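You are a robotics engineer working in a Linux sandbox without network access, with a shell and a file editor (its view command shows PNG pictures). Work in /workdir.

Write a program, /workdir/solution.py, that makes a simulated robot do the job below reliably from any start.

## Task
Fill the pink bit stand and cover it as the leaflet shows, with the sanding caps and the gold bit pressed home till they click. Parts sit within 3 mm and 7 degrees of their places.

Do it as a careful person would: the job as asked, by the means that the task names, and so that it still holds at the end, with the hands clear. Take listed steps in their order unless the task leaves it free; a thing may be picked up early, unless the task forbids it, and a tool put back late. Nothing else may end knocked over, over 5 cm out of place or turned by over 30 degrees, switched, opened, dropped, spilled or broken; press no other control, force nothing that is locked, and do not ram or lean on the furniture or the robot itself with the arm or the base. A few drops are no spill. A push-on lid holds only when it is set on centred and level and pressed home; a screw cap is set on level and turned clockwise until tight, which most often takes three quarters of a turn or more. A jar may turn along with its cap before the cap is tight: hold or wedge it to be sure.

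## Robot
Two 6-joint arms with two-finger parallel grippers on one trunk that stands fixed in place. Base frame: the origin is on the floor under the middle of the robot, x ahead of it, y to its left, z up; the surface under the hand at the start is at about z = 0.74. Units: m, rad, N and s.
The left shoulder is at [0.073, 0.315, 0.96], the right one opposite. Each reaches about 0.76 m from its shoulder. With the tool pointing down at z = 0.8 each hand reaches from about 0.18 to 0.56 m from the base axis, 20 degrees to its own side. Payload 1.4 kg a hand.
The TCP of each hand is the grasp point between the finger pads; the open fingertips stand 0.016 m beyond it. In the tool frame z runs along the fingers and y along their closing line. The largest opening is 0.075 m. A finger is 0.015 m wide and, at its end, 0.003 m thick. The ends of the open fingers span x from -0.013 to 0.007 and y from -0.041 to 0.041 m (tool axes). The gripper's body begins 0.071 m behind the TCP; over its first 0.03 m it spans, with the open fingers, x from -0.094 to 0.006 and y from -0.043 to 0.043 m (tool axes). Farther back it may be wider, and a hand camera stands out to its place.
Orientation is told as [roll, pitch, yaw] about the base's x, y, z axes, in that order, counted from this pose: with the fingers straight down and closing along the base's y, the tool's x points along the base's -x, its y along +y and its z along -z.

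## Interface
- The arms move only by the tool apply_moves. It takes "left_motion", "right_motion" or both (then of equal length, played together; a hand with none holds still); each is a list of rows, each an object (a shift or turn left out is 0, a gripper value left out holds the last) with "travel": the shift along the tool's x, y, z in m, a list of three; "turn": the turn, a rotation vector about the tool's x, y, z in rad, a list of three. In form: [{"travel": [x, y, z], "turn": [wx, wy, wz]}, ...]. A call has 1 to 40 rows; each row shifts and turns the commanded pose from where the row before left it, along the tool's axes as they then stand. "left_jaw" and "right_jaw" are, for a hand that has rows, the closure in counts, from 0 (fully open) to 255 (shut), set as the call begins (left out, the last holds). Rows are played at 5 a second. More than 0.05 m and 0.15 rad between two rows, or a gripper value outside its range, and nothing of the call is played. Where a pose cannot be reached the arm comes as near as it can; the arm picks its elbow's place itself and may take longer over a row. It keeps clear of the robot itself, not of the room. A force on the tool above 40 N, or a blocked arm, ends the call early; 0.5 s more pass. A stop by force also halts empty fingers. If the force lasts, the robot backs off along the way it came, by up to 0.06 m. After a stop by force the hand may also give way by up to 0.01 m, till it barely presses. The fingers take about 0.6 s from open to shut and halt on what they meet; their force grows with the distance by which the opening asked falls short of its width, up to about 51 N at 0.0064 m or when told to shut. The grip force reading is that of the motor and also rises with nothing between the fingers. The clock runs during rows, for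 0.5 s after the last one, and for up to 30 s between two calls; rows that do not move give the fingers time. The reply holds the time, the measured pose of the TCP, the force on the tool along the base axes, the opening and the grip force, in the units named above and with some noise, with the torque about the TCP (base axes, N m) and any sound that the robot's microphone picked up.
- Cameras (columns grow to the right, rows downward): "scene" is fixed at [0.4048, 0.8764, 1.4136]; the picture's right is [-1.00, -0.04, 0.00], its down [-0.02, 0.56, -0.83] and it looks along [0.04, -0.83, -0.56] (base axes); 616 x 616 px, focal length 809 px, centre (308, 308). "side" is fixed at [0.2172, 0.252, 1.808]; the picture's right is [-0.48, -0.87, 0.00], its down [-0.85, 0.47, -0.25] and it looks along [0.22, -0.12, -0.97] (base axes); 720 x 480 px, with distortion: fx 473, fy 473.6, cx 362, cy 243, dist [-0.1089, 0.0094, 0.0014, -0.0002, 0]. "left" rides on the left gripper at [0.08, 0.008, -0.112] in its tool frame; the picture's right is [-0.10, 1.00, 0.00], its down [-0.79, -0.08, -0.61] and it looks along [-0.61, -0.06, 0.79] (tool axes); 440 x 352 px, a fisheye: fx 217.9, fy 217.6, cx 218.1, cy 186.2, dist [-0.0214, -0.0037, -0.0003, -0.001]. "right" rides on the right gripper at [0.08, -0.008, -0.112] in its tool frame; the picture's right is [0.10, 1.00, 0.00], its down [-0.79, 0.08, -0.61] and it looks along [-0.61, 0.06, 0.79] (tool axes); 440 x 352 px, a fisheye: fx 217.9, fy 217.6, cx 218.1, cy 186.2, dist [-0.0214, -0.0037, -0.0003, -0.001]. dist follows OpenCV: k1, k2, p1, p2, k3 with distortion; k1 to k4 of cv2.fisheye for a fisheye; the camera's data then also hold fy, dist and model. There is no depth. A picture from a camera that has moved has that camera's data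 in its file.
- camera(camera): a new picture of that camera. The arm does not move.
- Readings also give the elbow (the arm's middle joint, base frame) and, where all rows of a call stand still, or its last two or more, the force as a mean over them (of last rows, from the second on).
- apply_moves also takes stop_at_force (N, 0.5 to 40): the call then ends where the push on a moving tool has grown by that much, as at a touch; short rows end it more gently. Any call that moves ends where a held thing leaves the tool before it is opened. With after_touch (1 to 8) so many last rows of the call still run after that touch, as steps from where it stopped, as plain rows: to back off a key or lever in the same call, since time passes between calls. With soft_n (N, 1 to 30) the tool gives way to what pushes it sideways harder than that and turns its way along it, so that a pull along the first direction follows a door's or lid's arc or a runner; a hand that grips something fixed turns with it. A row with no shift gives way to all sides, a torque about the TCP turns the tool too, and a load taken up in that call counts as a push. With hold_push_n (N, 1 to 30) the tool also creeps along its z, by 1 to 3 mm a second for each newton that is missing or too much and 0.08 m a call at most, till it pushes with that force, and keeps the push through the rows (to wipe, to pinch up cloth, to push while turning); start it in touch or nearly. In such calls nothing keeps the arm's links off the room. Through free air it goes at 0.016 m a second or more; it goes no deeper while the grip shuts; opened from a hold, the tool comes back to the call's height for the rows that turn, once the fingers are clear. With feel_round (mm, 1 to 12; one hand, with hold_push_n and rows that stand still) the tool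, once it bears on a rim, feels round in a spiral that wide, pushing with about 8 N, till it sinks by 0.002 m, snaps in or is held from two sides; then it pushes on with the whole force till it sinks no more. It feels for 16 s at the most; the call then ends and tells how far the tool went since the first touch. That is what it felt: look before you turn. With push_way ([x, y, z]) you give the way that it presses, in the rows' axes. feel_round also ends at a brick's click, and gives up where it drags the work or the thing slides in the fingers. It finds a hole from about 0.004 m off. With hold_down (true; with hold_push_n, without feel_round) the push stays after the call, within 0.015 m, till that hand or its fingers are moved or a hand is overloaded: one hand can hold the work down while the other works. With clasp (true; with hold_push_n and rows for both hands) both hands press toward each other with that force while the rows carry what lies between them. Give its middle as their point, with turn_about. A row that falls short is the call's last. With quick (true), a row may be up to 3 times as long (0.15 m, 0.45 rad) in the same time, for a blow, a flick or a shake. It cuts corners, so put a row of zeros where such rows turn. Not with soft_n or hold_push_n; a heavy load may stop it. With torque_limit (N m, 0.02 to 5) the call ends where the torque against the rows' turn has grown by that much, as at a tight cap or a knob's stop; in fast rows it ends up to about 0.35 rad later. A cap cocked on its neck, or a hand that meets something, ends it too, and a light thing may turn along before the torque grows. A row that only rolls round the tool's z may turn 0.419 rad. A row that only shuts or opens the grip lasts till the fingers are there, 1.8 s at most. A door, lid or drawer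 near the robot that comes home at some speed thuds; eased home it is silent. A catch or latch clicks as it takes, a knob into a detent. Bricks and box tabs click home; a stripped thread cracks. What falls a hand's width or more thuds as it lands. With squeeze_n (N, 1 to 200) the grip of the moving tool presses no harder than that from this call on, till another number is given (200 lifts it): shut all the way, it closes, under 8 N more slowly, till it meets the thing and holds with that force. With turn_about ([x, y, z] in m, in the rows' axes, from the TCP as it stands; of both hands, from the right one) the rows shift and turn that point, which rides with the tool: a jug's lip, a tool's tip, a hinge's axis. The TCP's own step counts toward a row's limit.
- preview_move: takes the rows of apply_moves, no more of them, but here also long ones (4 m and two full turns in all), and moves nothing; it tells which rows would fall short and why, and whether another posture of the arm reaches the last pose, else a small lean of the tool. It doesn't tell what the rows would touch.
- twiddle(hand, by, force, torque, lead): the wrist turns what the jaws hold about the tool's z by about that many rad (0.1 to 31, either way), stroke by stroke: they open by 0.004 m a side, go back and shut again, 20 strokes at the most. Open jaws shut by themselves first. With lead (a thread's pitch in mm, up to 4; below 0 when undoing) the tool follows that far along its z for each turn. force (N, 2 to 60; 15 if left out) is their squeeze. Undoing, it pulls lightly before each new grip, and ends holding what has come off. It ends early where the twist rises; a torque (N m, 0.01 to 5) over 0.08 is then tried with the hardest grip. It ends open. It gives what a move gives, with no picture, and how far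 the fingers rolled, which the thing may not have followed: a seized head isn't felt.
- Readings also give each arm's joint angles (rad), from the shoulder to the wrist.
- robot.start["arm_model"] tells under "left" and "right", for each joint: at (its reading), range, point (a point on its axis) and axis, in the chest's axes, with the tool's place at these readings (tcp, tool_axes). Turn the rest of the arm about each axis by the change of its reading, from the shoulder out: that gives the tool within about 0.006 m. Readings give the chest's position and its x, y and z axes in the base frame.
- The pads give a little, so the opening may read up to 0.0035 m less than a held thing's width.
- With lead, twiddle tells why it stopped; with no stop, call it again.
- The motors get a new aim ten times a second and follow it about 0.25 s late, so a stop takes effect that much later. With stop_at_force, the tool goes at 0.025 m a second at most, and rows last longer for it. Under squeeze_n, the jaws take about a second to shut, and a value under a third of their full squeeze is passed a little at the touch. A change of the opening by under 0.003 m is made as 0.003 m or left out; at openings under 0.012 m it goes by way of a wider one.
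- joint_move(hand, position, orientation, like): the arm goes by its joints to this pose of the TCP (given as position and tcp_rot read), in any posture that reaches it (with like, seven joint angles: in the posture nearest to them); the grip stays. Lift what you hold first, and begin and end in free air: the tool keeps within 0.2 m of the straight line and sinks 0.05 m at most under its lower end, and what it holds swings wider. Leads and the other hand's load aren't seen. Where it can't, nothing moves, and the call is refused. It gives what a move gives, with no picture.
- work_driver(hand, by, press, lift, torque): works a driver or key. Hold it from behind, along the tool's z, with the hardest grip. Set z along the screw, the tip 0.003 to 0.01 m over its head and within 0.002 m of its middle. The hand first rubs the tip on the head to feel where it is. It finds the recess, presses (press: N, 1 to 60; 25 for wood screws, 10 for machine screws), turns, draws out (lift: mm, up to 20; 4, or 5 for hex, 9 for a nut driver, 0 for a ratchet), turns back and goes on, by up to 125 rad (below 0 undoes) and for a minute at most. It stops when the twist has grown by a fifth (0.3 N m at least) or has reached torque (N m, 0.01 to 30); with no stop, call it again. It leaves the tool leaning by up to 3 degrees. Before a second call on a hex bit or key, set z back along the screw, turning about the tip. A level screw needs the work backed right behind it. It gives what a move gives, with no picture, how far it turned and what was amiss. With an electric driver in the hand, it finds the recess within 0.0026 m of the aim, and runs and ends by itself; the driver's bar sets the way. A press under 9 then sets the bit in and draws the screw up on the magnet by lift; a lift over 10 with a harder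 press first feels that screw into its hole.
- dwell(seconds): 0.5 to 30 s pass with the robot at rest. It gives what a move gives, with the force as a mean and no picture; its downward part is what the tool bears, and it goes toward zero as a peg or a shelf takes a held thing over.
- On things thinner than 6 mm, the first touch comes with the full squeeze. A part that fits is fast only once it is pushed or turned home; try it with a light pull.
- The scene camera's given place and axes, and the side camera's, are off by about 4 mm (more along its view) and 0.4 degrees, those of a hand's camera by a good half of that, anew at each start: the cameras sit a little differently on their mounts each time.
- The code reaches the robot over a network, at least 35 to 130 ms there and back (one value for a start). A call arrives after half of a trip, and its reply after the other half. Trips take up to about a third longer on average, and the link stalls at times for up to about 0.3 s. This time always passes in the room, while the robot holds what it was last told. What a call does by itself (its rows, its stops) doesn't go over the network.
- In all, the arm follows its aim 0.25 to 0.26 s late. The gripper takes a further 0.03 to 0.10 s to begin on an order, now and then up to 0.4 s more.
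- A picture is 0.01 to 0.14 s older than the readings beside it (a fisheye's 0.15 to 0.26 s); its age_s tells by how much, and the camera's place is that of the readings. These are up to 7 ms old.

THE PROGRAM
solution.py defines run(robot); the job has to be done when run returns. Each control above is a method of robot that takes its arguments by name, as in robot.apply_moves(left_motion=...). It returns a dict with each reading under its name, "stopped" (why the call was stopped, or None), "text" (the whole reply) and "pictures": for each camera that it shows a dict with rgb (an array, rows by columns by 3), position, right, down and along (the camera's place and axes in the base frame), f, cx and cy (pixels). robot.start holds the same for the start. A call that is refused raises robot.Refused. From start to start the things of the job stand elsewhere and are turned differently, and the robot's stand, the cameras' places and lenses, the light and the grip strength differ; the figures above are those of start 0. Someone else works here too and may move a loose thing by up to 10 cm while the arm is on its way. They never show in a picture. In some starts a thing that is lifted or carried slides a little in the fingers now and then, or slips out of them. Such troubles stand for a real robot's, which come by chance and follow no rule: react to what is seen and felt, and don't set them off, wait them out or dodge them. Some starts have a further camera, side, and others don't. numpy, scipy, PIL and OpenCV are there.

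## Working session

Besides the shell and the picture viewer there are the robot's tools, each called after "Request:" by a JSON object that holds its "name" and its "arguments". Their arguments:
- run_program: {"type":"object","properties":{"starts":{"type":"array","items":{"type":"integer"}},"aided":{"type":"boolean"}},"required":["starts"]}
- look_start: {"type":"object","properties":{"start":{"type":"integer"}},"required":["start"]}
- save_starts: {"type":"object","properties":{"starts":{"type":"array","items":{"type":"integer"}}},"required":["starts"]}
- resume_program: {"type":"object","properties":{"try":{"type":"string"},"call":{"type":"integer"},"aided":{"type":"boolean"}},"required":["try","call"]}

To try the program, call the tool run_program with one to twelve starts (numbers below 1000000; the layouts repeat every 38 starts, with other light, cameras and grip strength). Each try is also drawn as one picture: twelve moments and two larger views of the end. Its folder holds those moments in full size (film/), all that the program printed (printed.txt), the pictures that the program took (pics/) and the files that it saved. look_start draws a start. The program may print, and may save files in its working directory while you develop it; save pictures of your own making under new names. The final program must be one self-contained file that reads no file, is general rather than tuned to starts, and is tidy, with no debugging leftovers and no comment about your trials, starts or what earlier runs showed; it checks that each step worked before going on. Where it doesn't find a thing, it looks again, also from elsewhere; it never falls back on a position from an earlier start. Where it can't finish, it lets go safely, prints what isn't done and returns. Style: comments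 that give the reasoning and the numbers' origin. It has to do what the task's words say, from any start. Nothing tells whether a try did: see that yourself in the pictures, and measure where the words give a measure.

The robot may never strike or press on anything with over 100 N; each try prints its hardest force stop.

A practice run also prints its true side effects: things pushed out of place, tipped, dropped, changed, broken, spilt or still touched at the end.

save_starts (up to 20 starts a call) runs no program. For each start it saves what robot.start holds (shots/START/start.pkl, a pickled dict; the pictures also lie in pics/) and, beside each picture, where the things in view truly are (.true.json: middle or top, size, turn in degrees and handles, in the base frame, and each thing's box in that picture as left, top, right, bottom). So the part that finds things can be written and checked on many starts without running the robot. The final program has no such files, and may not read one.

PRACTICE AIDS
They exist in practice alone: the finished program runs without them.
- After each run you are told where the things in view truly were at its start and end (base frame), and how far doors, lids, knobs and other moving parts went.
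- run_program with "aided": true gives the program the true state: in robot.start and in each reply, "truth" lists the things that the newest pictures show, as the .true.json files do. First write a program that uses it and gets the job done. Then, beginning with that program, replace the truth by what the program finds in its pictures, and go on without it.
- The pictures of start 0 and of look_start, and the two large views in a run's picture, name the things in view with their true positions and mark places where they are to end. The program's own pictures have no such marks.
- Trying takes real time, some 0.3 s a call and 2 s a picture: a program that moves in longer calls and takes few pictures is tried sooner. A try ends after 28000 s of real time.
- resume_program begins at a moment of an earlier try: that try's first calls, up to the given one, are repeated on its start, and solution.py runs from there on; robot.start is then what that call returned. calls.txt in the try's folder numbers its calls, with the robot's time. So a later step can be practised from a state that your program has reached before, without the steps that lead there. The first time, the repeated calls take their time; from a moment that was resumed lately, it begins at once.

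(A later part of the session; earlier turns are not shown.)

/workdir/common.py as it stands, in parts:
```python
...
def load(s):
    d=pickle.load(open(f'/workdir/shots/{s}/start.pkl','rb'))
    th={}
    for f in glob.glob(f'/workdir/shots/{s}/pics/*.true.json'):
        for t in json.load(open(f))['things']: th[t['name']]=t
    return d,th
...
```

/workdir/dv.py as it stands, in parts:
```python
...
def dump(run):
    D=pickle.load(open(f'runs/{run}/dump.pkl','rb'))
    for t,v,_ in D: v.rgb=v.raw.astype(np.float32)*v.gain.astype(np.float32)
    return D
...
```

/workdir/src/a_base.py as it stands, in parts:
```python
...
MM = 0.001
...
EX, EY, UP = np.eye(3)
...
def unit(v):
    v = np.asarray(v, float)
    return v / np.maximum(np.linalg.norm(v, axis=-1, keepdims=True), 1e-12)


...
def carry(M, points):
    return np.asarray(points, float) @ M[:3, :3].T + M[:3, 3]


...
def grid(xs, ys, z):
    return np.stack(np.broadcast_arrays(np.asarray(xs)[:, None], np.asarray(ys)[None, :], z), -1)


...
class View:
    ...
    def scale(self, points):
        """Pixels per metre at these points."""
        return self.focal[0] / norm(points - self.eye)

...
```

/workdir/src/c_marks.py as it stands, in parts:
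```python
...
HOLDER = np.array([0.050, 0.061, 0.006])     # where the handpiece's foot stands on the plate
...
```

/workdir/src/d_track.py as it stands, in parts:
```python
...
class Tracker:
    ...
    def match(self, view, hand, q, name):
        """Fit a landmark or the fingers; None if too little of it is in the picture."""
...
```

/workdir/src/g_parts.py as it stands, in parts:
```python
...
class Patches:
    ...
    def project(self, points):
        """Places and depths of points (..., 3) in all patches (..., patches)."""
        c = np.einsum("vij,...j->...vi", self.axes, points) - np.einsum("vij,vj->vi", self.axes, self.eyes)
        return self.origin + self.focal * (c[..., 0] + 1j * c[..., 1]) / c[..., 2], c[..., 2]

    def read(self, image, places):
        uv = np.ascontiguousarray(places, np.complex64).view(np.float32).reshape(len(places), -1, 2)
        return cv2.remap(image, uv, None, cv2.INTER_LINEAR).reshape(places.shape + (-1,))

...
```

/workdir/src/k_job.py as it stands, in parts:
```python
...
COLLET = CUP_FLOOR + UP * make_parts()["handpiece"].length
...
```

View /workdir/view/a.png

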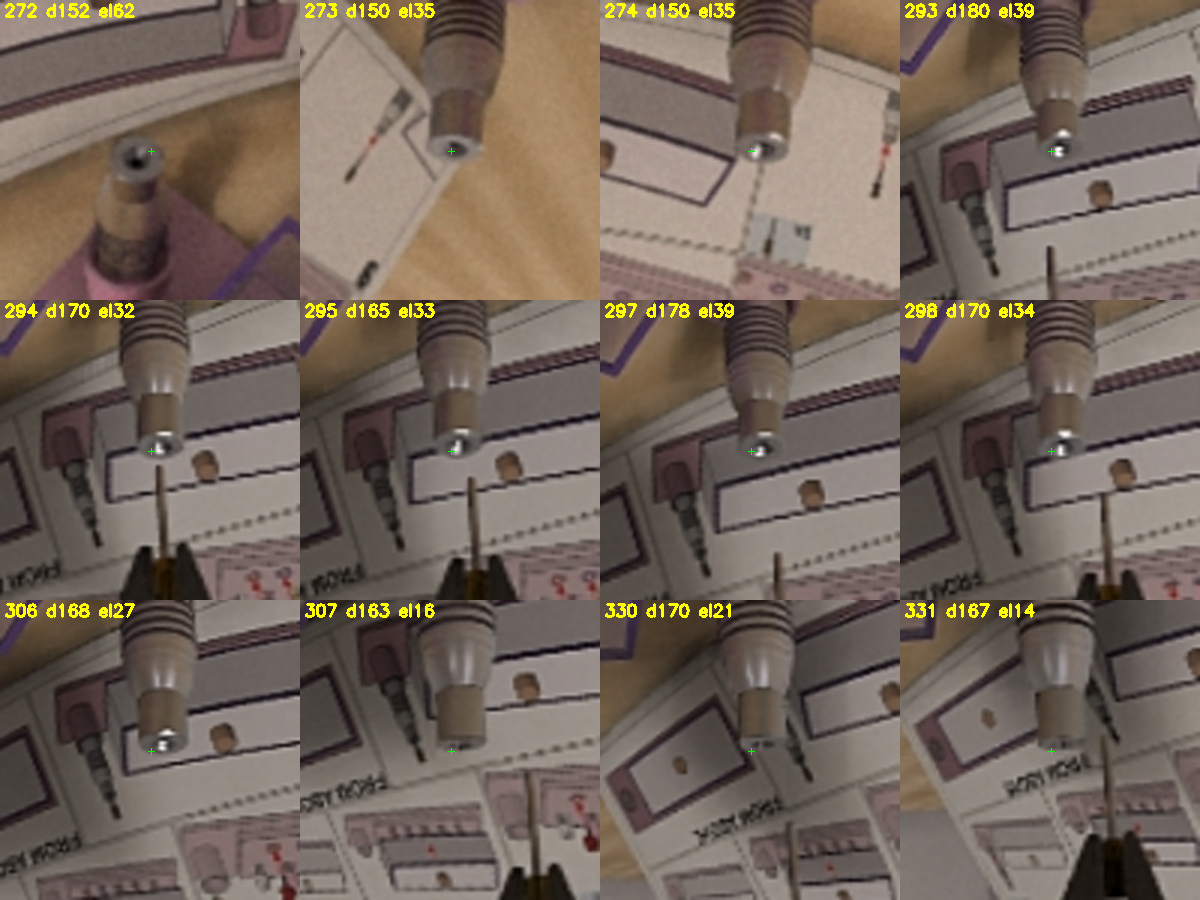

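```bash
cd /workdir/src; cat d_track.py; sed -n 1,150p c_marks.py
```

```text
from c_marks import *


# ---------------------------------------------------------------- calibration on the job
# The motors' readings miss the fingertips by more than a hole is wide, and differently in each
# posture. So every picture of a hand is matched to the stand, the tray and the hand's own fingers,
# and one Kalman filter learns from that where the landmarks are and how each arm is truly built.

SLACK = 1.2e-3                     # rad of play in each joint ...
SLACK_TRAVEL = 0.15                # ... which is new after the joint has turned this far
LANDMARKS = {"tray": (tray_edges, tray_guesses), "stand": (stand_edges, stand_guesses),
             "plate": (plate_edges, plate_guesses), "cover": (cover_edges, cover_guesses)}
ON_TABLE = np.array([0, 0, 0.3 * MM, 2e-3, 2e-3, 0])      # a landmark lies flat, but for this
PROPPED = np.array([0, 0, 3 * MM, 0.06, 0.03, 0])         # the cover need not
IN_HAND = np.array([3 * MM, 3 * MM, 3 * MM, 0.03, 0.03, 0.03])      # how well a hand knows what it holds
SHOVED = np.array([0.01, 0.01, 0, 0, 0, 0.08])            # how well a footprint gives its place
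TOUCHED = SHOVED / 30                                     # how far a landmark may go when it is touched


class Match:
    """A body fitted to its edges in a view whose pose is given in the body's frame, within a spread."""

    def __init__(self, view, edges, spread):
        uv, normal = edges.in_picture(view)
        seen = view.shows(uv)
        J = pixel_slopes(view, edges.point[seen], normal[seen])
        doubt = np.sqrt(np.percentile(np.sum(J @ spread * J, 1), 90))          # in pixels
        first = np.zeros(6)
        if doubt > 1.5:
            shift, _ = best_shift(view, edges, int(min(3.5 * doubt, 40)))
            first = np.linalg.solve(np.linalg.inv(spread) + J.T @ J / 4, J.T @ normal[seen] @ shift / 4)
        motion, self.spread, agreeing = register(view, edges, spread, first, np.clip(2 * doubt, 4, 9))
        self.seen = inverse(view.pose) @ motion                               # its frame in the camera's
        # 22 is the 0.1 % point of chi-square with six degrees of freedom. In a wide search a mere
        # corner of a body fits in many places.
        self.likely = twist(motion) @ np.linalg.solve(spread, twist(motion)) < 22 and (doubt < 6 or seen.mean() > 0.55)
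        # Long edges agree however far a body has slid along them, so its x and y are counted apart.
        telling = (1 - edges.tangent[:, :2] ** 2) * view.shows(view.project(carry(motion, edges.point)))[:, None]
        self.support = np.min(agreeing @ telling)
        self.share = np.min((agreeing @ telling + 1) / (telling.sum(0) + 3))


class Tracker:
    ARM = {"left": 0, "right": 54}        # 48 errors of the build, then the 6 joints' play
    BODY = {name: 108 + 6 * k for k, name in enumerate(LANDMARKS)}

    def __init__(self):
        self.arms = {hand: Arm(hand) for hand in HANDS}
        self.anchor = {}                  # for each landmark found, the frame its motion counts from
        # The sizes are those that the robot's description gives: millimetres and some degrees.
        build = np.tile([3 * MM] * 3 + [0.015] * 3, (8, 1))
        build[0] = 0.02
        build[range(6), 3 + np.array(JOINT_AXES)] = 0.05
        build[7] = [2.2 * MM] * 3 + [4e-3] * 3
        self.build = build.ravel()
        arm = np.r_[self.build, [SLACK] * 6]
        self.P = np.diag(np.r_[arm, arm, np.zeros(6 * len(LANDMARKS))] ** 2)
        self.x = np.zeros(len(self.P))

    def body(self, name):
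        i = self.BODY[name]
        return self.anchor[name] @ nudge(self.x[i:i + 6])

    def camera(self, hand, q):
        return self.arms[hand].pose(q) @ self.arms[hand].true_mount

    def apply(self, step):
        self.x += step
        for hand, i in self.ARM.items():
            errors = self.x[i:i + 48].reshape(8, 6).copy()
            errors[range(6), 3 + np.array(JOINT_AXES)] += self.x[i + 48:i + 54]
            self.arms[hand].set_errors(errors)

    def joints_turned(self, hand, turns):
        at = self.ARM[hand] + 48 + np.arange(6)
        kept = np.exp(-np.abs(turns) / SLACK_TRAVEL)
        self.P[at] *= kept[:, None]
        self.P[:, at] *= kept
        self.P[at, at] += (1 - kept ** 2) * SLACK ** 2
        self.x[at] *= kept
        self.apply(0)

    def loosen(self, name, spread):
        at = self.BODY[name] + np.arange(6)
        self.P[at, at] += np.square(spread)

    def slopes(self, hand, q, name):
        """A landmark's frame (for None: the hand's own), and how it seems to move for the hand's
        camera with each unknown."""
        arm, i = self.arms[hand], self.ARM[hand]
        frames = arm.chain(q, arm.true_links)
        frames.append(frames[-1] @ arm.true_mount)
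        M = self.body(name) if name else frames[6]
        G = np.zeros((6, len(self.x)))
        into = -np.kron(np.eye(2), M[:3, :3].T)
        for k in range(8) if name else [7]:
            G[:, i + 6 * k:i + 6 * k + 6] = into @ twist_slopes(frames[k], M[:3, 3])
        G[:, i + 48:i + 54] = G[:, i + 6 * np.arange(6) + 3 + np.array(JOINT_AXES)]
        if name:
            G[:, self.BODY[name]:self.BODY[name] + 6] = np.eye(6)
        return M, G

    def prominence(self, view, name):
        """How large a known landmark shows in a picture."""
        if name not in self.anchor:
            return 0
        local = view.seen_from(self.body(name))
        points = LANDMARKS[name][0](local.eye).point
        return np.mean(local.shows(local.project(points)) * local.scale(points))

    def match(self, view, hand, q, name):
        """Fit a landmark or the fingers; None if too little of it is in the picture."""
        M, G = self.slopes(hand, q, name)
        view.pose = self.camera(hand, q)
        local = view.seen_from(M)
        edges = LANDMARKS[name][0](local.eye) if name else finger_edges()
        if local.shows(local.project(edges.point)).sum() >= 25:
            return Match(local, edges, G @ self.P @ G.T)

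    def learn(self, hand, q, name, match):
        """Move all unknowns so that the body lies before the camera as it was fitted."""
        for _ in range(2):
            M, G = self.slopes(hand, q, name)
            S = G @ self.P @ G.T
            gain = np.linalg.solve(S, G @ self.P).T
            self.apply(gain @ twist(inverse(M) @ self.camera(hand, q) @ match.seen))
        self.P -= gain @ (S - match.spread) @ gain.T
        self.P = (self.P + self.P.T) / 2

    def place(self, name, M, spread=None):
        """Start a landmark afresh at a guessed place."""
        at = self.BODY[name] + np.arange(6)
        self.anchor[name] = M
        self.x[at], self.P[at], self.P[:, at] = 0, 0, 0
        self.loosen(name, SHOVED + (PROPPED if name == "cover" else ON_TABLE) if spread is None else spread)

    def explanations(self, view, hand, q, name):
        """Copies of the filter, in growing order of what they suppose has happened."""
        if name in self.anchor:
            yield [copy.deepcopy(self)]
            trial = copy.deepcopy(self)                  # the arm is off more than usual, or a nudge
            at = self.ARM[hand] + 48 + np.arange(6)
            trial.P[at, at] += (5 * SLACK) ** 2
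            at = self.ARM[hand] + np.arange(48)
            trial.P[at, at] += (0.1 * self.build) ** 2
            trial.loosen(name, SHOVED / 4)
            yield [trial]
        view.pose = self.camera(hand, q)                 # not found yet, or carried off
        guesses = LANDMARKS[name][1](view)
        trials = [copy.deepcopy(self) for _ in guesses]
        for trial, M in zip(trials, guesses):
            trial.place(name, M)
        yield trials

    def follow(self, view, hand, q, name):
        """Learn from one landmark in one picture. Returns whether it showed."""
        before = 0
        for trials in self.explanations(view, hand, q, name):
            fits = [(match, trial) for trial in trials if (match := trial.match(view, hand, q, name))]
            if not fits:
                break
            match, trial = max(fits, key=lambda fit: fit[0].support)
            afresh = not np.array_equal(trial.anchor[name], self.anchor.get(name))
            # In the right place some 0.5 to 0.85 of the edges agree, and in a wrong one under 0.4.
            enough = match.share > max(0.5, before + 0.2) and match.support > 14 if afresh else match.share > 0.42
            before = max(before, match.share * match.likely)
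            if match.likely and enough:
                first = not self.anchor
                self.anchor, self.x, self.P = trial.anchor, trial.x, trial.P
                self.learn(hand, q, name, match)
                if first:
                    self.tie_world(name)
                return True
        return False

    def tie_world(self, name):
        """Let the world's frame be the first landmark's, so that what has been found stays put while
        the arms are still being learnt."""
        at = self.BODY[name] + np.array([0, 1, 5])
        self.P -= self.P[:, at] @ np.linalg.solve(self.P[np.ix_(at, at)] + 1e-10 * np.eye(3), self.P[at])

    def see_fingers(self, view, hand, q):
        match = self.match(view, hand, q, None)
        if match and match.share > 0.55:
            self.learn(hand, q, None, match)
from b_arm import *


# ---------------------------------------------------------------- the landmarks
# Sizes are measured from pictures, in frames under the middle of each block, plate or cover.

STAND_TOP = 20 * MM
STAND_BOXES = [Box((-0.1035, -0.0423, 0), (0.152, 0.0423, 0.0077), "stand"),
               Box((-0.094, -0.0335, 0), (0.094, 0.0335, 0.019), "stand")]       # under its chamfer
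STAND_FACE = Box((-0.0929, -0.0324, 0), (0.0929, 0.0324, STAND_TOP))
CUP = np.array([0.125, 0, 0.050])            # middle of the cup's rim
CUP_BOX = Box((0.110, -0.015, 0), (0.140, 0.015, 0.050), "stand")
STAND_COLOUR = np.array([120.0, 88.0, 96.0])
# The leaflet's plan: for each bit its hole (mm), and the radius and colour of the ring round it.
RINGS = {"orange": (-75, 16, 7.6, (180, 96, 58)), "blue": (-45, 16, 7.6, (61, 74, 139)),
         "green": (-15, 16, 7.6, (70, 112, 73)), "yellow": (15, 16, 7.6, (180, 153, 73)),
         "pink": (45, 16, 7.6, (183, 113, 141)), "white": (75, 16, 7.6, (189, 178, 181)),
         "small mandrel": (-60, -16, 6.1, (102, 67, 57)), "medium mandrel": (-30, -16, 7.3, (102, 67, 57)),
         "large mandrel": (0, -16, 8.7, (102, 67, 57)), "purple": (30, -16, 7.6, (86, 53, 107)),
         "red": (60, -16, 7.6, (137, 50, 54))}
HOLES = {name: np.array([x * MM, y * MM, STAND_TOP]) for name, (x, y, _, _) in RINGS.items()}

TRAY_TOP = 20 * MM
LEDGE = 6 * MM
TRAY_BOXES = [Box((-0.0858, -0.0668, 0), (0.0662, 0.0668, 0.0055), "tray"),
              Box((-0.049, -0.0666, 0), (0.049, 0.0666, 0.0206), "tray")]
TRAY_COLOUR = np.array([68.0, 77.0, 84.0])
TRAY_HOLES = grid(np.arange(-1, 2) * 0.032, np.arange(-1.5, 2) * 0.032, TRAY_TOP).reshape(-1, 3)
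HOLE_DEPTH = 14 * MM                       # in both

PLATE_BOX = Box((-0.075, -0.105, 0), (0.075, 0.105, 0.006), "tray")
HOLDER = np.array([0.050, 0.061, 0.006])     # where the handpiece's foot stands on the plate
HOLDER_BOX = Box(HOLDER - (0.015, 0.015, 0), HOLDER + (0.015, 0.015, 0.032), "tray")

COVER_BOX = Box((-0.097, -0.036, 0), (0.097, 0.036, 0.059))
KNOB_BOX = Box((-0.009, -0.009, 0.059), (0.009, 0.009, 0.075))
COVER_RIM = np.array([0.0952, 0.0344, 0.058])      # a corner of the purple upper frame's centre line
PURPLE = unit([-0.1, -0.65, 0.75])         # colour weights that see it against wood, plate and stand
LIGHT = unit(np.ones(3))                   # colour weights that see brightness


def tint(colour, against):
    """Weights that see a colour but give zero for another one in any light or shade."""
    b = unit(against)
    return unit(colour - (colour @ b) * b)


class Edges:
    """Points on the edges of a thing: place, tangent, outward direction, the colour weights under
    which the picture gets darker on the way out, and the number of the edge that each is on."""

    def __init__(self, point, tangent, outward, weight, group=0):
        self.point = np.reshape(point, (-1, 3))
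        self.tangent, self.outward, self.weight = (
            np.broadcast_to(a, self.point.shape) for a in (tangent, outward, weight))
        self.group = np.broadcast_to(group, len(self.point))

    def fields(self):
        return self.point, self.tangent, self.outward, self.weight, self.group

    def only(self, keep):
        return Edges(*(a[keep] for a in self.fields()))

    @staticmethod
    def join(many):
        *fields, _ = (np.concatenate(a) for a in zip(*(e.fields() for e in many)))
        first = np.cumsum([0] + [e.group.max(initial=0) + 1 for e in many])
        return Edges(*fields, np.concatenate([e.group + n for e, n in zip(many, first)]))

    def in_picture(self, view):
        """Pixel positions and outward unit normals."""
        uv = view.project(self.point)
        t = unit(view.project(self.point + MM * self.tangent) - uv)
        n = np.stack([t[:, 1], -t[:, 0]], 1)
        out = view.project(self.point + MM * self.outward) - uv
        return uv, n * np.where(np.sum(n * out, 1) < 0, -1, 1)[:, None]


def ring_edges(centre, radius, weight, n=14):
    c = circle(n)
    return Edges(centre + radius * c, cross(UP, c), c, weight)


def sides(box, eye, step):
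    """For each of a box's four sides: whether it faces the eye, points along its top, its direction
    and its normal."""
    for a, b in ((0, 1), (1, 0)):
        for side, bound in ((-1, box.low), (1, box.high)):
            p = np.tile(box.high, (int((box.high[b] - box.low[b]) / step), 1))
            p[:, a], p[:, b] = bound[a], np.linspace(box.low[b] + 3 * MM, box.high[b] - 3 * MM, len(p))
            yield (eye[a] - bound[a]) * side > 0, p, np.eye(3)[b], side * np.eye(3)[a]


def outline(boxes, eye, weight, step=5 * MM):
    """Edges along which boxes (in their common frame, as is the eye) stand out against the table."""
    edges = Edges.join([Edges(p * (1, 1, not facing), along, out, weight)
                        for box in boxes for facing, p, along, out in sides(box, eye, step)])
    beside = edges.point + 1.5 * MM * edges.outward
    return edges.only(np.all([box.entry(eye, beside) == np.inf for box in boxes], 0))


def stand_edges(eye):
    """The polished sides mirror the table, so only top edges serve. The weights are those that found
    them most often in some hundred pictures."""
    found = [ring_edges(HOLES[name], r * MM, tint(np.array(c, float), STAND_COLOUR))
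             for name, (_, _, r, c) in RINGS.items()]
    found += [Edges(p, along, out, unit([-1, -1, 4] if facing else [0, -1, 1]))
              for facing, p, along, out in sides(STAND_BOXES[0], eye, 6 * MM)]
    found += [Edges(p, along, out, unit([0, 1, 1])) for facing, p, along, out in sides(STAND_FACE, eye, 8 * MM) if facing]
    edges = Edges.join(found)
    return edges.only(np.all([box.entry(eye, edges.point) > 1 for box in (CUP_BOX, STAND_BOXES[1])], 0))


def tray_edges(eye):
    holes = [ring_edges(hole, 2.7 * MM, -LIGHT, 6) for hole in TRAY_HOLES]
    return Edges.join(holes + [outline(TRAY_BOXES, eye, -tint(WOOD, TRAY_COLOUR))])


def plate_edges(eye):
    return outline([PLATE_BOX], eye, -tint(WOOD, TRAY_COLOUR), step=6 * MM)


def cover_edges(eye):
    """Both sides of each bar of the upper frame. The lower one hardly shows against the stand."""
    bars, corners = [], COVER_RIM * np.array([(1, 1, 1), (-1, 1, 1), (-1, -1, 1), (1, -1, 1)])
    for a, b in zip(corners, np.roll(corners, 1, 0)):
        p = a + np.linspace(0.06, 0.94, int(norm(b - a) / 0.006) + 2)[:, None] * (b - a)
        sideways = unit(cross(b - a, p - eye))
        half = 1.5 * MM * np.abs(sideways).sum(1, keepdims=True)       # a bar is 3 mm square
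        bars += [Edges(p + side * half * sideways, unit(b - a), side * sideways, PURPLE) for side in (-1, 1)]
    return Edges.join(bars)


def finger_edges():
    """Outline of the wide open fingers (tool frame), as the hand's own camera sees it. The corners
    (mm; y from the pad outward) are a mean over pictures with many different mounts."""
    inner = [(-8.5, 0, 10), (-15.5, 0.3, 4), (-22.7, 0.7, -4), (-29.2, 1, -12), (-37.4, 1.5, -22), (-46.7, 2, -33)]
    outer = [(6.2, 3.1, 12), (6.3, 4.6, 4), (6.3, 6, -4), (6.3, 7.3, -12), (6.4, 12.2, -24), (6.4, 18.8, -40)]
    tip = [(4.9, 0.6, 16.3), (4.9, 1, 16.3)]
    edges = []
    for side in (-1, 1):
        for corners, outward in ((inner, -EY), (outer, EY), (tip, UP)):
            p = (np.array(corners) * MM + EY * WIDE_OPEN / 2) * (1, side, 1)
            edges += [Edges(p[:-1] + t * np.diff(p, axis=0), unit(np.diff(p, axis=0)), outward * (1, side, 1), -LIGHT)
                      for t in (1 / 6, 1 / 2, 5 / 6)]
    return Edges(*Edges.join(edges).fields()[:4])        # one outline: all of it blurs alike


def edge_strengths(view, uv, normal, weight, offsets):
    """Fall of the weighted colour, per pixel, at offsets along the normals."""
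```

```bash
cd /workdir/src; sed -n 1,135p g_parts.py; sed -n '/^class View/,$p' a_base.py
```

```text
from f_rig import *


# ---------------------------------------------------------------- colours
# Medians from balanced pictures. The first six are what the parts are seen against.

PALETTE = {"wood": (161, 131, 99), "shaded wood": (84, 65, 46), "tray": (72, 77, 80), "shaded tray": (38, 40, 40),
           "stand": (118, 85, 90), "shaded stand": (112, 68, 76), "orange": (171, 82, 29), "blue": (34, 61, 121),
           "green": (44, 103, 53), "yellow": (165, 136, 40), "pink": (158, 89, 109), "white": (171, 160, 154),
           "purple": (63, 40, 78), "red": (124, 38, 36), "cap": (97, 62, 47), "mandrel": (34, 31, 33),
           "gold": (89, 63, 24)}
COLOURS = list(PALETTE)
BACKGROUNDS = 6


def hue_and_light(rgb):
    """Two log ratios, which shading leaves alone, and the log brightness. The 8 tames dark noise."""
    r, g, b = np.moveaxis(np.log(np.asarray(rgb, np.float32) + 8), -1, 0)
    return r - g + 1j * (b - g), np.log(np.mean(rgb, -1, dtype=np.float32) + 8)


def colour_chances(rgb, behind):
    """For each pixel the chance of each colour of the palette; the rest is for none of them. The
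    tray's and the stand's colours count only where behind says that these may show, and shade is
    far likelier on a wall."""
    hue, light = (a[..., None] for a in hue_and_light(rgb))
    centre, level = hue_and_light(list(PALETTE.values()))
    off = (hue - centre) * np.conj(centre) / np.abs(centre)
    # Noise is some 2 grey levels; gloss and blur mostly make a colour paler, not different.
    sideways = 0.025 + 2 * np.exp(-light) + 0.05 * np.abs(centre)
    paler = sideways + 0.12 * np.abs(centre)
    misfit = (off.real / paler) ** 2 + (off.imag / sideways) ** 2 + ((light - level) / 0.42) ** 2
    likely = (1 + misfit / 8) ** -6 / (sideways * paler)
    for colour in ("tray", "stand"):
        likely[..., COLOURS.index(colour)] *= behind[colour]
        likely[..., COLOURS.index("shaded " + colour)] *= behind[colour] * (1 + 5 * behind["wall"])
    return likely / (likely.sum(-1, keepdims=True) + 0.5)


# ---------------------------------------------------------------- the small parts

SHANK, SHANK_RADIUS = 25 * MM, 1.2 * MM
OUTLINE_POINTS, OUTLINE_STEPS = 24, 46


def outlines(profile):
    """A head's silhouette at each angle between its axis and the sight line, as complex numbers (real
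    part toward the top): evenly spaced points and their outward normals."""
    table = []
    for slant in np.linspace(0, np.pi / 2, OUTLINE_STEPS):
        ring = circle(32)[:, :2] * (np.cos(slant), 1)
        points = np.concatenate([ring * r + (z * np.sin(slant), 0) for z, r in profile])
        hull = cv2.convexHull(points.astype(np.float32))[:, 0] @ np.array([1, 1j])
        hull = np.r_[hull, hull[:1]]
        way = np.r_[0, np.cumsum(np.abs(np.diff(hull)))]
        at = np.arange(OUTLINE_POINTS) * way[-1] / OUTLINE_POINTS
        before, here, after = (np.interp((at + d) % way[-1], way, hull) for d in (-0.7 * MM, 0, 0.7 * MM))
        table.append((here, -1j * (after - before) / np.abs(after - before)))
    return np.array(table, np.complex64)


class Part:
    """A bit, a cap or the handpiece. Its place is that of its head's middle, and its axis runs from foot
    to top. The profile has rows of height over the foot and radius; below it a bit has its shank."""

    def __init__(self, name, profile, waist=None):
        self.name, self.colour = name, name.split()[-1]
        self.profile = np.array(profile) * MM
        self.is_cap, self.is_bit = self.colour == "cap", bool(self.profile[0, 0])
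        self.length, self.radius = self.profile.max(0)
        self.middle = (self.profile[0, 0] + self.length) / 2
        self.waist = waist or self.profile[:2, 0].mean() + 3 * MM * self.is_cap      # where it is best held
        self.outlines = outlines(self.profile - (self.middle, 0))
        # Balls along the axis that fill it: offsets from the middle, and radii.
        z = np.linspace(self.profile[0, 0] + 0.6 * self.radius, self.length - 0.7 * self.radius,
                        4 if self.length < 0.06 else 12)
        shank = [(s, SHANK_RADIUS) for s in np.arange(SHANK_RADIUS, SHANK, 4 * MM) if self.is_bit]
        self.beads = np.r_[np.c_[z, np.interp(z, *self.profile.T)], np.reshape(shank, (-1, 2))] - (self.middle, 0)
        # Points on it with which it may rest on something, from the middle.
        rings = [np.c_[r * np.array([(1, 0), (0, 1), (-1, 0), (0, -1)]), [z] * 4] for z, r in self.profile]
        self.skin = np.concatenate(rings + [[(0, 0, z)] for z, _ in shank]) - UP * self.middle
        # Its radius at every millimetre of its height, for the pads. A mandrel has a steel collar.
        self.heights = np.arange(0.5 * MM, self.length, MM)
        self.radii = np.interp(self.heights, *self.profile.T, left=SHANK_RADIUS)
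        if self.colour == "mandrel":
            self.radii[(self.heights > SHANK) & (self.heights < self.profile[0, 0])] = self.radius + 1.2 * MM
        self.centre = self.axis = None                 # None while it is held or lost
        self.last = None                               # where to begin looking for it then

    def point(self, height):
        return self.centre + (height - self.middle) * self.axis

    def frame(self):
        """A frame at its foot, with z along it and y level."""
        level = unit(cross(UP, self.axis) + 1e-9 * EY)
        return frame(np.stack([cross(level, self.axis), level, self.axis], 1), self.point(0))

    def put(self, M):
        self.centre, self.axis = carry(M, UP * self.middle), M[:3, 2]

    def lose(self, near):
        self.last, self.centre, self.axis = near, None, None

    def come_to_rest(self, boxes):
        """Take out a small error in height: it stands or lies on the table, a box or a hole's floor."""
        skin = carry(self.frame(), self.skin + UP * self.middle)
        floor = np.full(len(skin), TABLE)
        for box in boxes:
            top = box.corners()[:, 2].max()
            over = box.distance(skin * (1, 1, 0) + UP * (top - 3 * MM)) < -1.5 * MM
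            floor[over] = np.maximum(floor[over], top - HOLE_DEPTH * (skin[over, 2].min(initial=1) < top - 7 * MM))
        gap = (skin[:, 2] - floor).min()
        if abs(gap) < 2.5 * MM:
            self.centre = self.centre - gap * UP

    def balls(self, M=None):
        M = self.frame() if M is None else M
        return np.c_[carry(M, (self.beads[:, :1] + self.middle) * UP), self.beads[:, 1]]


def make_parts():
    """Profiles in mm, measured from close pictures. The order is the leaflet's."""
    drum = [(25, 6), (42, 6)]
    bullet = [(25, 6), (34, 6), (40, 4.7), (44, 2.9), (47, 0.8)]
    dome = [(25, 6), (37, 6), (40.3, 4.6), (42, 2)]
    profiles = {"orange": drum, "blue": bullet, "green": dome, "yellow": drum, "pink": bullet, "white": dome,
                "small mandrel": [(27.5, 3.3), (36, 3.3), (39, 1.8)],
                "medium mandrel": [(27.5, 4.7), (39.5, 4.7), (43, 2.6)],
                "large mandrel": [(27.5, 6.2), (44, 6.2), (48, 3.5)],
                "small cap": [(0, 4.8), (13, 4.8), (14.6, 3.3)],
                "medium cap": [(0, 6.3), (16.7, 6.3), (19, 4.2)],
                "large cap": [(0, 7.8), (21, 7.8), (24, 5.3)],
                "purple": [(29, 6), (43, 6)],
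                "red": [(24.5, 6.5), (34.5, 6.5), (38.7, 5.2), (41, 2.5)],
                "gold": [(25, 3.3), (38, 3.3), (40, 2)]}
class View:
    """One picture with its lens, its corrected pose and the pixels that show the room."""

    def __init__(self, camera, picture):
        self.camera = camera
        self.raw = picture["rgb"]
        self.rgb = self.raw.astype(np.float32)
        self.focal = np.array([picture["f"], picture.get("fy", picture["f"])], float)
        self.centre = np.array([picture["cx"], picture["cy"]], float)
        self.model, self.dist = picture.get("model"), picture.get("dist")
        axes = np.array([picture["right"], picture["down"], picture["along"]], float).T
        u, _, vt = np.linalg.svd(axes)
        self.told = frame(u @ vt, picture["position"])
        self.pose = self.told
        self.free = np.zeros(self.raw.shape[:2], np.uint8)
        self.free[2:-2, 2:-2] = 1
        if self.model == "fisheye":        # its picture is round, and black in the corners
            v, u = np.indices(self.free.shape)
            self.free[np.hypot(u - self.centre[0], v - self.centre[1]) > FISHEYE_RIM * self.focal[0]] = 0
        self.marks = []                    # the landmarks that gave its pose
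        self.shared = {}                   # images derived from it, made when first needed

    @property
    def eye(self):
        return self.pose[:3, 3]

    def seen_from(self, M):
        """The same picture, with its pose given in the frame M."""
        view = copy.copy(self)
        view.pose = inverse(M) @ self.pose
        return view

    def lens(self, c):
        """Pixels of points given in the camera's frame."""
        if self.model == "fisheye":
            r = np.maximum(np.hypot(c[..., 0], c[..., 1]), 1e-9)
            t = np.minimum(np.arctan2(r, c[..., 2]), 1.6)
            t2, k = t * t, self.dist
            xy = c[..., :2] * (t * (1 + t2 * (k[0] + t2 * (k[1] + t2 * (k[2] + t2 * k[3])))) / r)[..., None]
        else:
            xy = c[..., :2] / np.maximum(c[..., 2:], 1e-3)
        return xy * self.focal + self.centre

    def project(self, points):
        return self.lens((points - self.eye) @ self.pose[:3, :3])

    def rays(self, uv):
        """Unit sight lines of pixels, in the world's axes."""
        xy = (np.asarray(uv, float) - self.centre) / self.focal
        if self.model != "fisheye":
            c = unit(np.concatenate([xy, np.ones_like(xy[..., :1])], -1))
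        else:
            bent = np.maximum(norm(xy), 1e-9)
            t, k = bent, self.dist
            for _ in range(5):
                t2 = np.minimum(t * t, 2.5)
                t = bent / (1 + t2 * (k[0] + t2 * (k[1] + t2 * (k[2] + t2 * k[3]))))
            c = np.concatenate([xy * (np.sin(t) / bent)[..., None], np.cos(t)[..., None]], -1)
        return c @ self.pose[:3, :3].T

    def scale(self, points):
        """Pixels per metre at these points."""
        return self.focal[0] / norm(points - self.eye)

    def read(self, uv, image=None, how=cv2.INTER_LINEAR):
        """Values of the picture (or of an image of its size) at pixel positions of any shape."""
        image = self.rgb if image is None else image
        flat = np.asarray(uv, np.float32).reshape(-1, 2)
        n, width = len(flat), min(max(len(flat), 1), 4096)      # remap takes no longer rows
        padded = np.zeros((max(-(-n // width), 1) * width, 2), np.float32)
        padded[:n] = flat
        out = cv2.remap(image, padded.reshape(-1, width, 2), None, how)
        return out.reshape((-1,) + image.shape[2:])[:n].reshape(np.shape(uv)[:-1] + image.shape[2:])

    def shows(self, uv):
        return self.read(uv, self.free, cv2.INTER_NEAREST) > 0

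    def without(self, clouds, margin):
        """The same picture, less the convex hulls of some point clouds widened by some pixels."""
        view = copy.copy(self)
        view.free = self.free.copy()
        for points in clouds:
            c = (points - self.eye) @ self.pose[:3, :3]
            uv = self.lens(c[c[:, 2] > 0.1 * norm(c)])
            if len(uv) >= 3:
                hull = cv2.convexHull(np.round(np.clip(uv, -3000, 3000)).astype(np.int32))
                cv2.fillConvexPoly(view.free, hull, 0)
                if margin:
                    cv2.polylines(view.free, [hull], True, 0, 2 * margin)
        return view

    def balance(self, last_gain):
        """Take out colour cast and exposure, with the bare wood as the reference."""
        uv = self.project(grid(np.arange(0.24, 0.66, 0.006), np.arange(-0.5, 0.55, 0.006), TABLE))
        c = self.read(uv[self.shows(uv)])
        wood = c[(c[:, 0] > 1.02 * c[:, 1]) & (c[:, 0] < 1.45 * c[:, 1]) & (c[:, 1] > 1.1 * c[:, 2])
                 & (c[:, 0] > 60) & (c[:, 0] < 250)]
        gain = WOOD / np.median(wood, 0) if len(wood) > 200 else last_gain
        self.rgb = self.raw.astype(np.float32) * gain.astype(np.float32)
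        return gain
```

```bash
cd /workdir/src; sed -n 135,145p g_parts.py; sed -n 150,225p c_marks.py; cd ..; cat > coll_list.py <<'E'
# list all views in which the collet was looked for
import glob,re,pickle
out=[]
for f in sorted(glob.glob('runs/*/log.txt')):
    L=open(f).read().splitlines(); run=f.split('/')[1]; vs=[]; stage=''
    for l in L:
        if l.startswith('====='): stage=l.split()[1]
        m=re.match(r'\s+\[v(\d+) look',l)
        if m: vs.append(int(m.group(1)))
        if l.startswith('collet sighted'): out.append((run,'hold',vs[-1:],l))
        elif l.startswith('collet'): out.append((run,'scan',vs[-3:],l))
pickle.dump(out,open('coll_list.pkl','wb'))
from collections import Counter
print(Counter((o[0],o[1]) for o in out))
E
python coll_list.py; ls runs/*/views -d | wc -l
```

```text
                "gold": [(25, 3.3), (38, 3.3), (40, 2)]}
    parts = {name: Part(name, profile) for name, profile in profiles.items()}
    return dict(parts, handpiece=Part("handpiece", [(0, 9.7), (76, 9.7), (92, 6), (93, 5), (106, 5)], 68 * MM))


def backdrop(boxes, eye, points):
    """For an image of points: how far along the sight lines the nearest box is met (1 = at the
    point), and where the tray, the stand and an upright wall of theirs may show."""
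    depth = np.full(points.shape[:2], 9, np.float32)
    behind = {colour: np.zeros(depth.shape, np.uint8) for colour in ("tray", "stand")}
    wall = np.zeros(depth.shape, np.uint8)
    """Fall of the weighted colour, per pixel, at offsets along the normals."""
    along = np.stack([-normal[:, 1], normal[:, 0]], 1)
    step = offsets[1] - offsets[0]
    pad = int(np.ceil(2.4 / step))
    u = offsets[0] + step * np.arange(-pad, len(offsets) + pad)
    line = uv[:, None] + u[None, :, None] * normal[:, None]
    colours = sum(view.read(line + k * along[:, None]) for k in (-0.8, 0, 0.8)) / 3
    profile = np.einsum("nuc,nc->nu", colours, weight)
    x = step * np.arange(-pad, pad + 1)
    kernel = -x * np.exp(-x * x / (2 * 0.8 ** 2))
    kernel /= np.sum(-x * kernel)
    return np.lib.stride_tricks.sliding_window_view(profile, len(x), 1) @ kernel


def strongest(strength, offsets):
    """Place and height of each row's peak, and whether it lies inside the row."""
    i = strength.argmax(1)
    inside = (i > 0) & (i < len(offsets) - 1)
    i = np.clip(i, 1, len(offsets) - 2)
    a, b, c = (strength[np.arange(len(i)), i + k] for k in (-1, 0, 1))
    fine = np.clip(0.5 * (a - c) / np.minimum(a - 2 * b + c, -1e-6), -1, 1)
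    return offsets[i] + fine * (offsets[1] - offsets[0]), b, inside


def find_edges(view, edges, reach):
    """Where the edges really show, within reach pixels: (which, pixel, normal, trust)."""
    uv, normal = edges.in_picture(view)
    offsets = np.arange(-reach, reach + 0.1, 0.5)
    place, height, inside = strongest(edge_strengths(view, uv, normal, edges.weight, offsets), offsets)
    uv = uv + place[:, None] * normal
    ok = inside & (height > 1.5) & view.shows(uv + 2 * normal) & view.shows(uv - 2 * normal)
    return ok, uv[ok], normal[ok], np.minimum(height[ok] / 6, 1)


def pixel_slopes(view, points, normal):
    """Change of the pixel along each normal for each of the six small motions of the points' frame."""
    uv = view.project(points)
    g = np.stack([np.sum((view.project(points + 1e-4 * e) - uv) * normal, 1) / 1e-4 for e in np.eye(3)], 1)
    return np.hstack([g, cross(points, g)])


def best_shift(view, edges, reach):
    """The shift in the picture, up to reach pixels, that puts most of the edges on real ones, and
    its votes."""
    if "slopes" not in view.shared:
        soft = cv2.GaussianBlur(view.rgb, (0, 0), 1.3)
        view.shared["slopes"] = np.concatenate([cv2.Sobel(soft, -1, 1, 0), cv2.Sobel(soft, -1, 0, 1)], 2) / 8
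    pad = 2 * reach
    slopes = cv2.copyMakeBorder(view.shared["slopes"] * view.free[..., None], *[pad] * 4, cv2.BORDER_CONSTANT)
    uv, normal = edges.in_picture(view)
    weight = -(normal[:, :, None] * edges.weight[:, None, :]).reshape(-1, 6).astype(np.float32)
    votes = np.zeros((pad + 1, pad + 1), np.float32)
    for (u, v), w in zip(np.round(uv).astype(int) + reach, weight):
        patch = slopes[max(v, 0):v + pad + 1, max(u, 0):u + pad + 1]
        if patch.shape[:2] == votes.shape:
            votes += np.clip(patch @ w, -2, 4)
    return np.array(np.unravel_index(votes.argmax(), votes.shape)[::-1]) - reach, votes.max()


def register(view, edges, spread, first=np.zeros(6), reach=4):
    """Fit a body to its edges in one picture, whose pose is given in the body's frame. spread is the
    covariance of the body's six small motions, first a guess of them. Returns the motion, its new
    covariance and for each edge point how well it agrees, from 0 to 1."""
    # More unknowns take up what points have in common: blur and shadows move a whole edge by some
    # 0.5 px, and the errors of model and lens move the whole picture by some 0.15 px.
    groups = edges.group.max() + 1
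    prior = np.diag(1 / np.array([1] * 6 + [0.15] * 2 + [0.5] * groups) ** 2)
    prior[:6, :6] = np.linalg.inv(spread)
    x = np.r_[first, np.zeros(2 + groups)]
    for width in (reach, max(reach / 2, 2.5), 2.5):
        ok, uv, normal, trust = find_edges(view.seen_from(nudge(x[:6])), edges, width)
        points, member = edges.point[ok], np.eye(groups)[edges.group[ok]]
        for tolerance in np.geomspace(width / 2, max(width / 6, 0.8), 3):
            local = view.seen_from(nudge(x[:6]))
            J = np.hstack([pixel_slopes(local, points, normal), normal, member])
            miss = np.sum((uv - local.project(points)) * normal, 1)
Counter({('041_start21', 'hold'): 37, ('019_start3', 'scan'): 17, ('032_start1', 'scan'): 17, ('041_start12', 'hold'): 13, ('019_start2', 'scan'): 8, ('032_start7', 'hold'): 3, ('032_start8', 'scan'): 3, ('034_start1', 'hold'): 3, ('041_start12', 'scan'): 3, ('028_start1', 'scan'): 2, ('028_start8', 'scan'): 2, ('032_start11', 'scan'): 2, ('032_start11', 'hold'): 2, ('032_start15', 'scan'): 2, ('032_start15', 'hold'): 2, ('032_start7', 'scan'): 2, ('032_start8', 'hold'): 2, ('032_start9', 'scan'): 2, ('032_start9', 'hold'): 2, ('034_start1', 'scan'): 2, ('041_start0', 'scan'): 2, ('041_start0', 'hold'): 2, ('041_start15', 'scan'): 2, ('041_start15', 'hold'): 2, ('041_start21', 'scan'): 2, ('041_start7', 'scan'): 2, ('041_start7', 'hold'): 2, ('041_start8', 'scan'): 2, ('041_start8', 'hold'): 2})
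65
```

```bash
cd /workdir; cat > cv2m.py <<'E'
import sys; from lv import *
items=pickle.load(open('coll_list.pkl','rb')); ims=[]; seen={}
kind=sys.argv[1]
for run,k,vs,l in items:
    if k!=kind or not run.startswith(('032','034','041')) or run=='032_start1': continue
    seen[run]=seen.get(run,0)+1
    if seen[run]>2: continue
    for n in vs[:(3 if kind=='scan' else 1)]:
        v=load(run,n)
        top=carry(v.bodies['stand'],COLLET) if (kind=='hold' or seen[run]==2) else carry(v.bodies['plate'],HOLDER+UP*0.106)
        if kind=='scan' and seen[run]==1: continue
        uv=v.project(np.array([top,top-UP*0.02])); c=uv[0]; d=unit(uv[1]-uv[0]); s=v.scale(top)*MM  # px per mm
        ex=np.array([d[1],-d[0]])
        g=grid(np.arange(-12,28,0.2),np.arange(-16,16,0.2),0)[...,:2]
        if g.shape[0]!=200: g=g.transpose(1,0,2)
        pts=c+s*(g[...,:1]*d+g[...,1:]*ex)
        im=np.clip(v.read(pts,v.rgb,cv2.INTER_CUBIC),0,255).astype(np.uint8)[...,::-1].copy()
        cv2.drawMarker(im,(80,60),(0,255,0),cv2.MARKER_CROSS,5); cv2.putText(im,f'{run[2]}:{run[9:]} {n} e{np.degrees(np.arcsin(unit(v.eye-top)[2])):.0f}',(2,12),0,0.42,(0,255,255),1); ims.append(im)
cols=int(sys.argv[2])
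while len(ims)%cols: ims.append(0*ims[0])
cv2.imwrite('view/a.png',np.vstack([np.hstack(ims[i:i+cols]) for i in range(0,len(ims),cols)]))
E
python cv2m.py scan 9; cp view/a.png view/b.png; python cv2m.py hold 9
```

```text
(no output)
```

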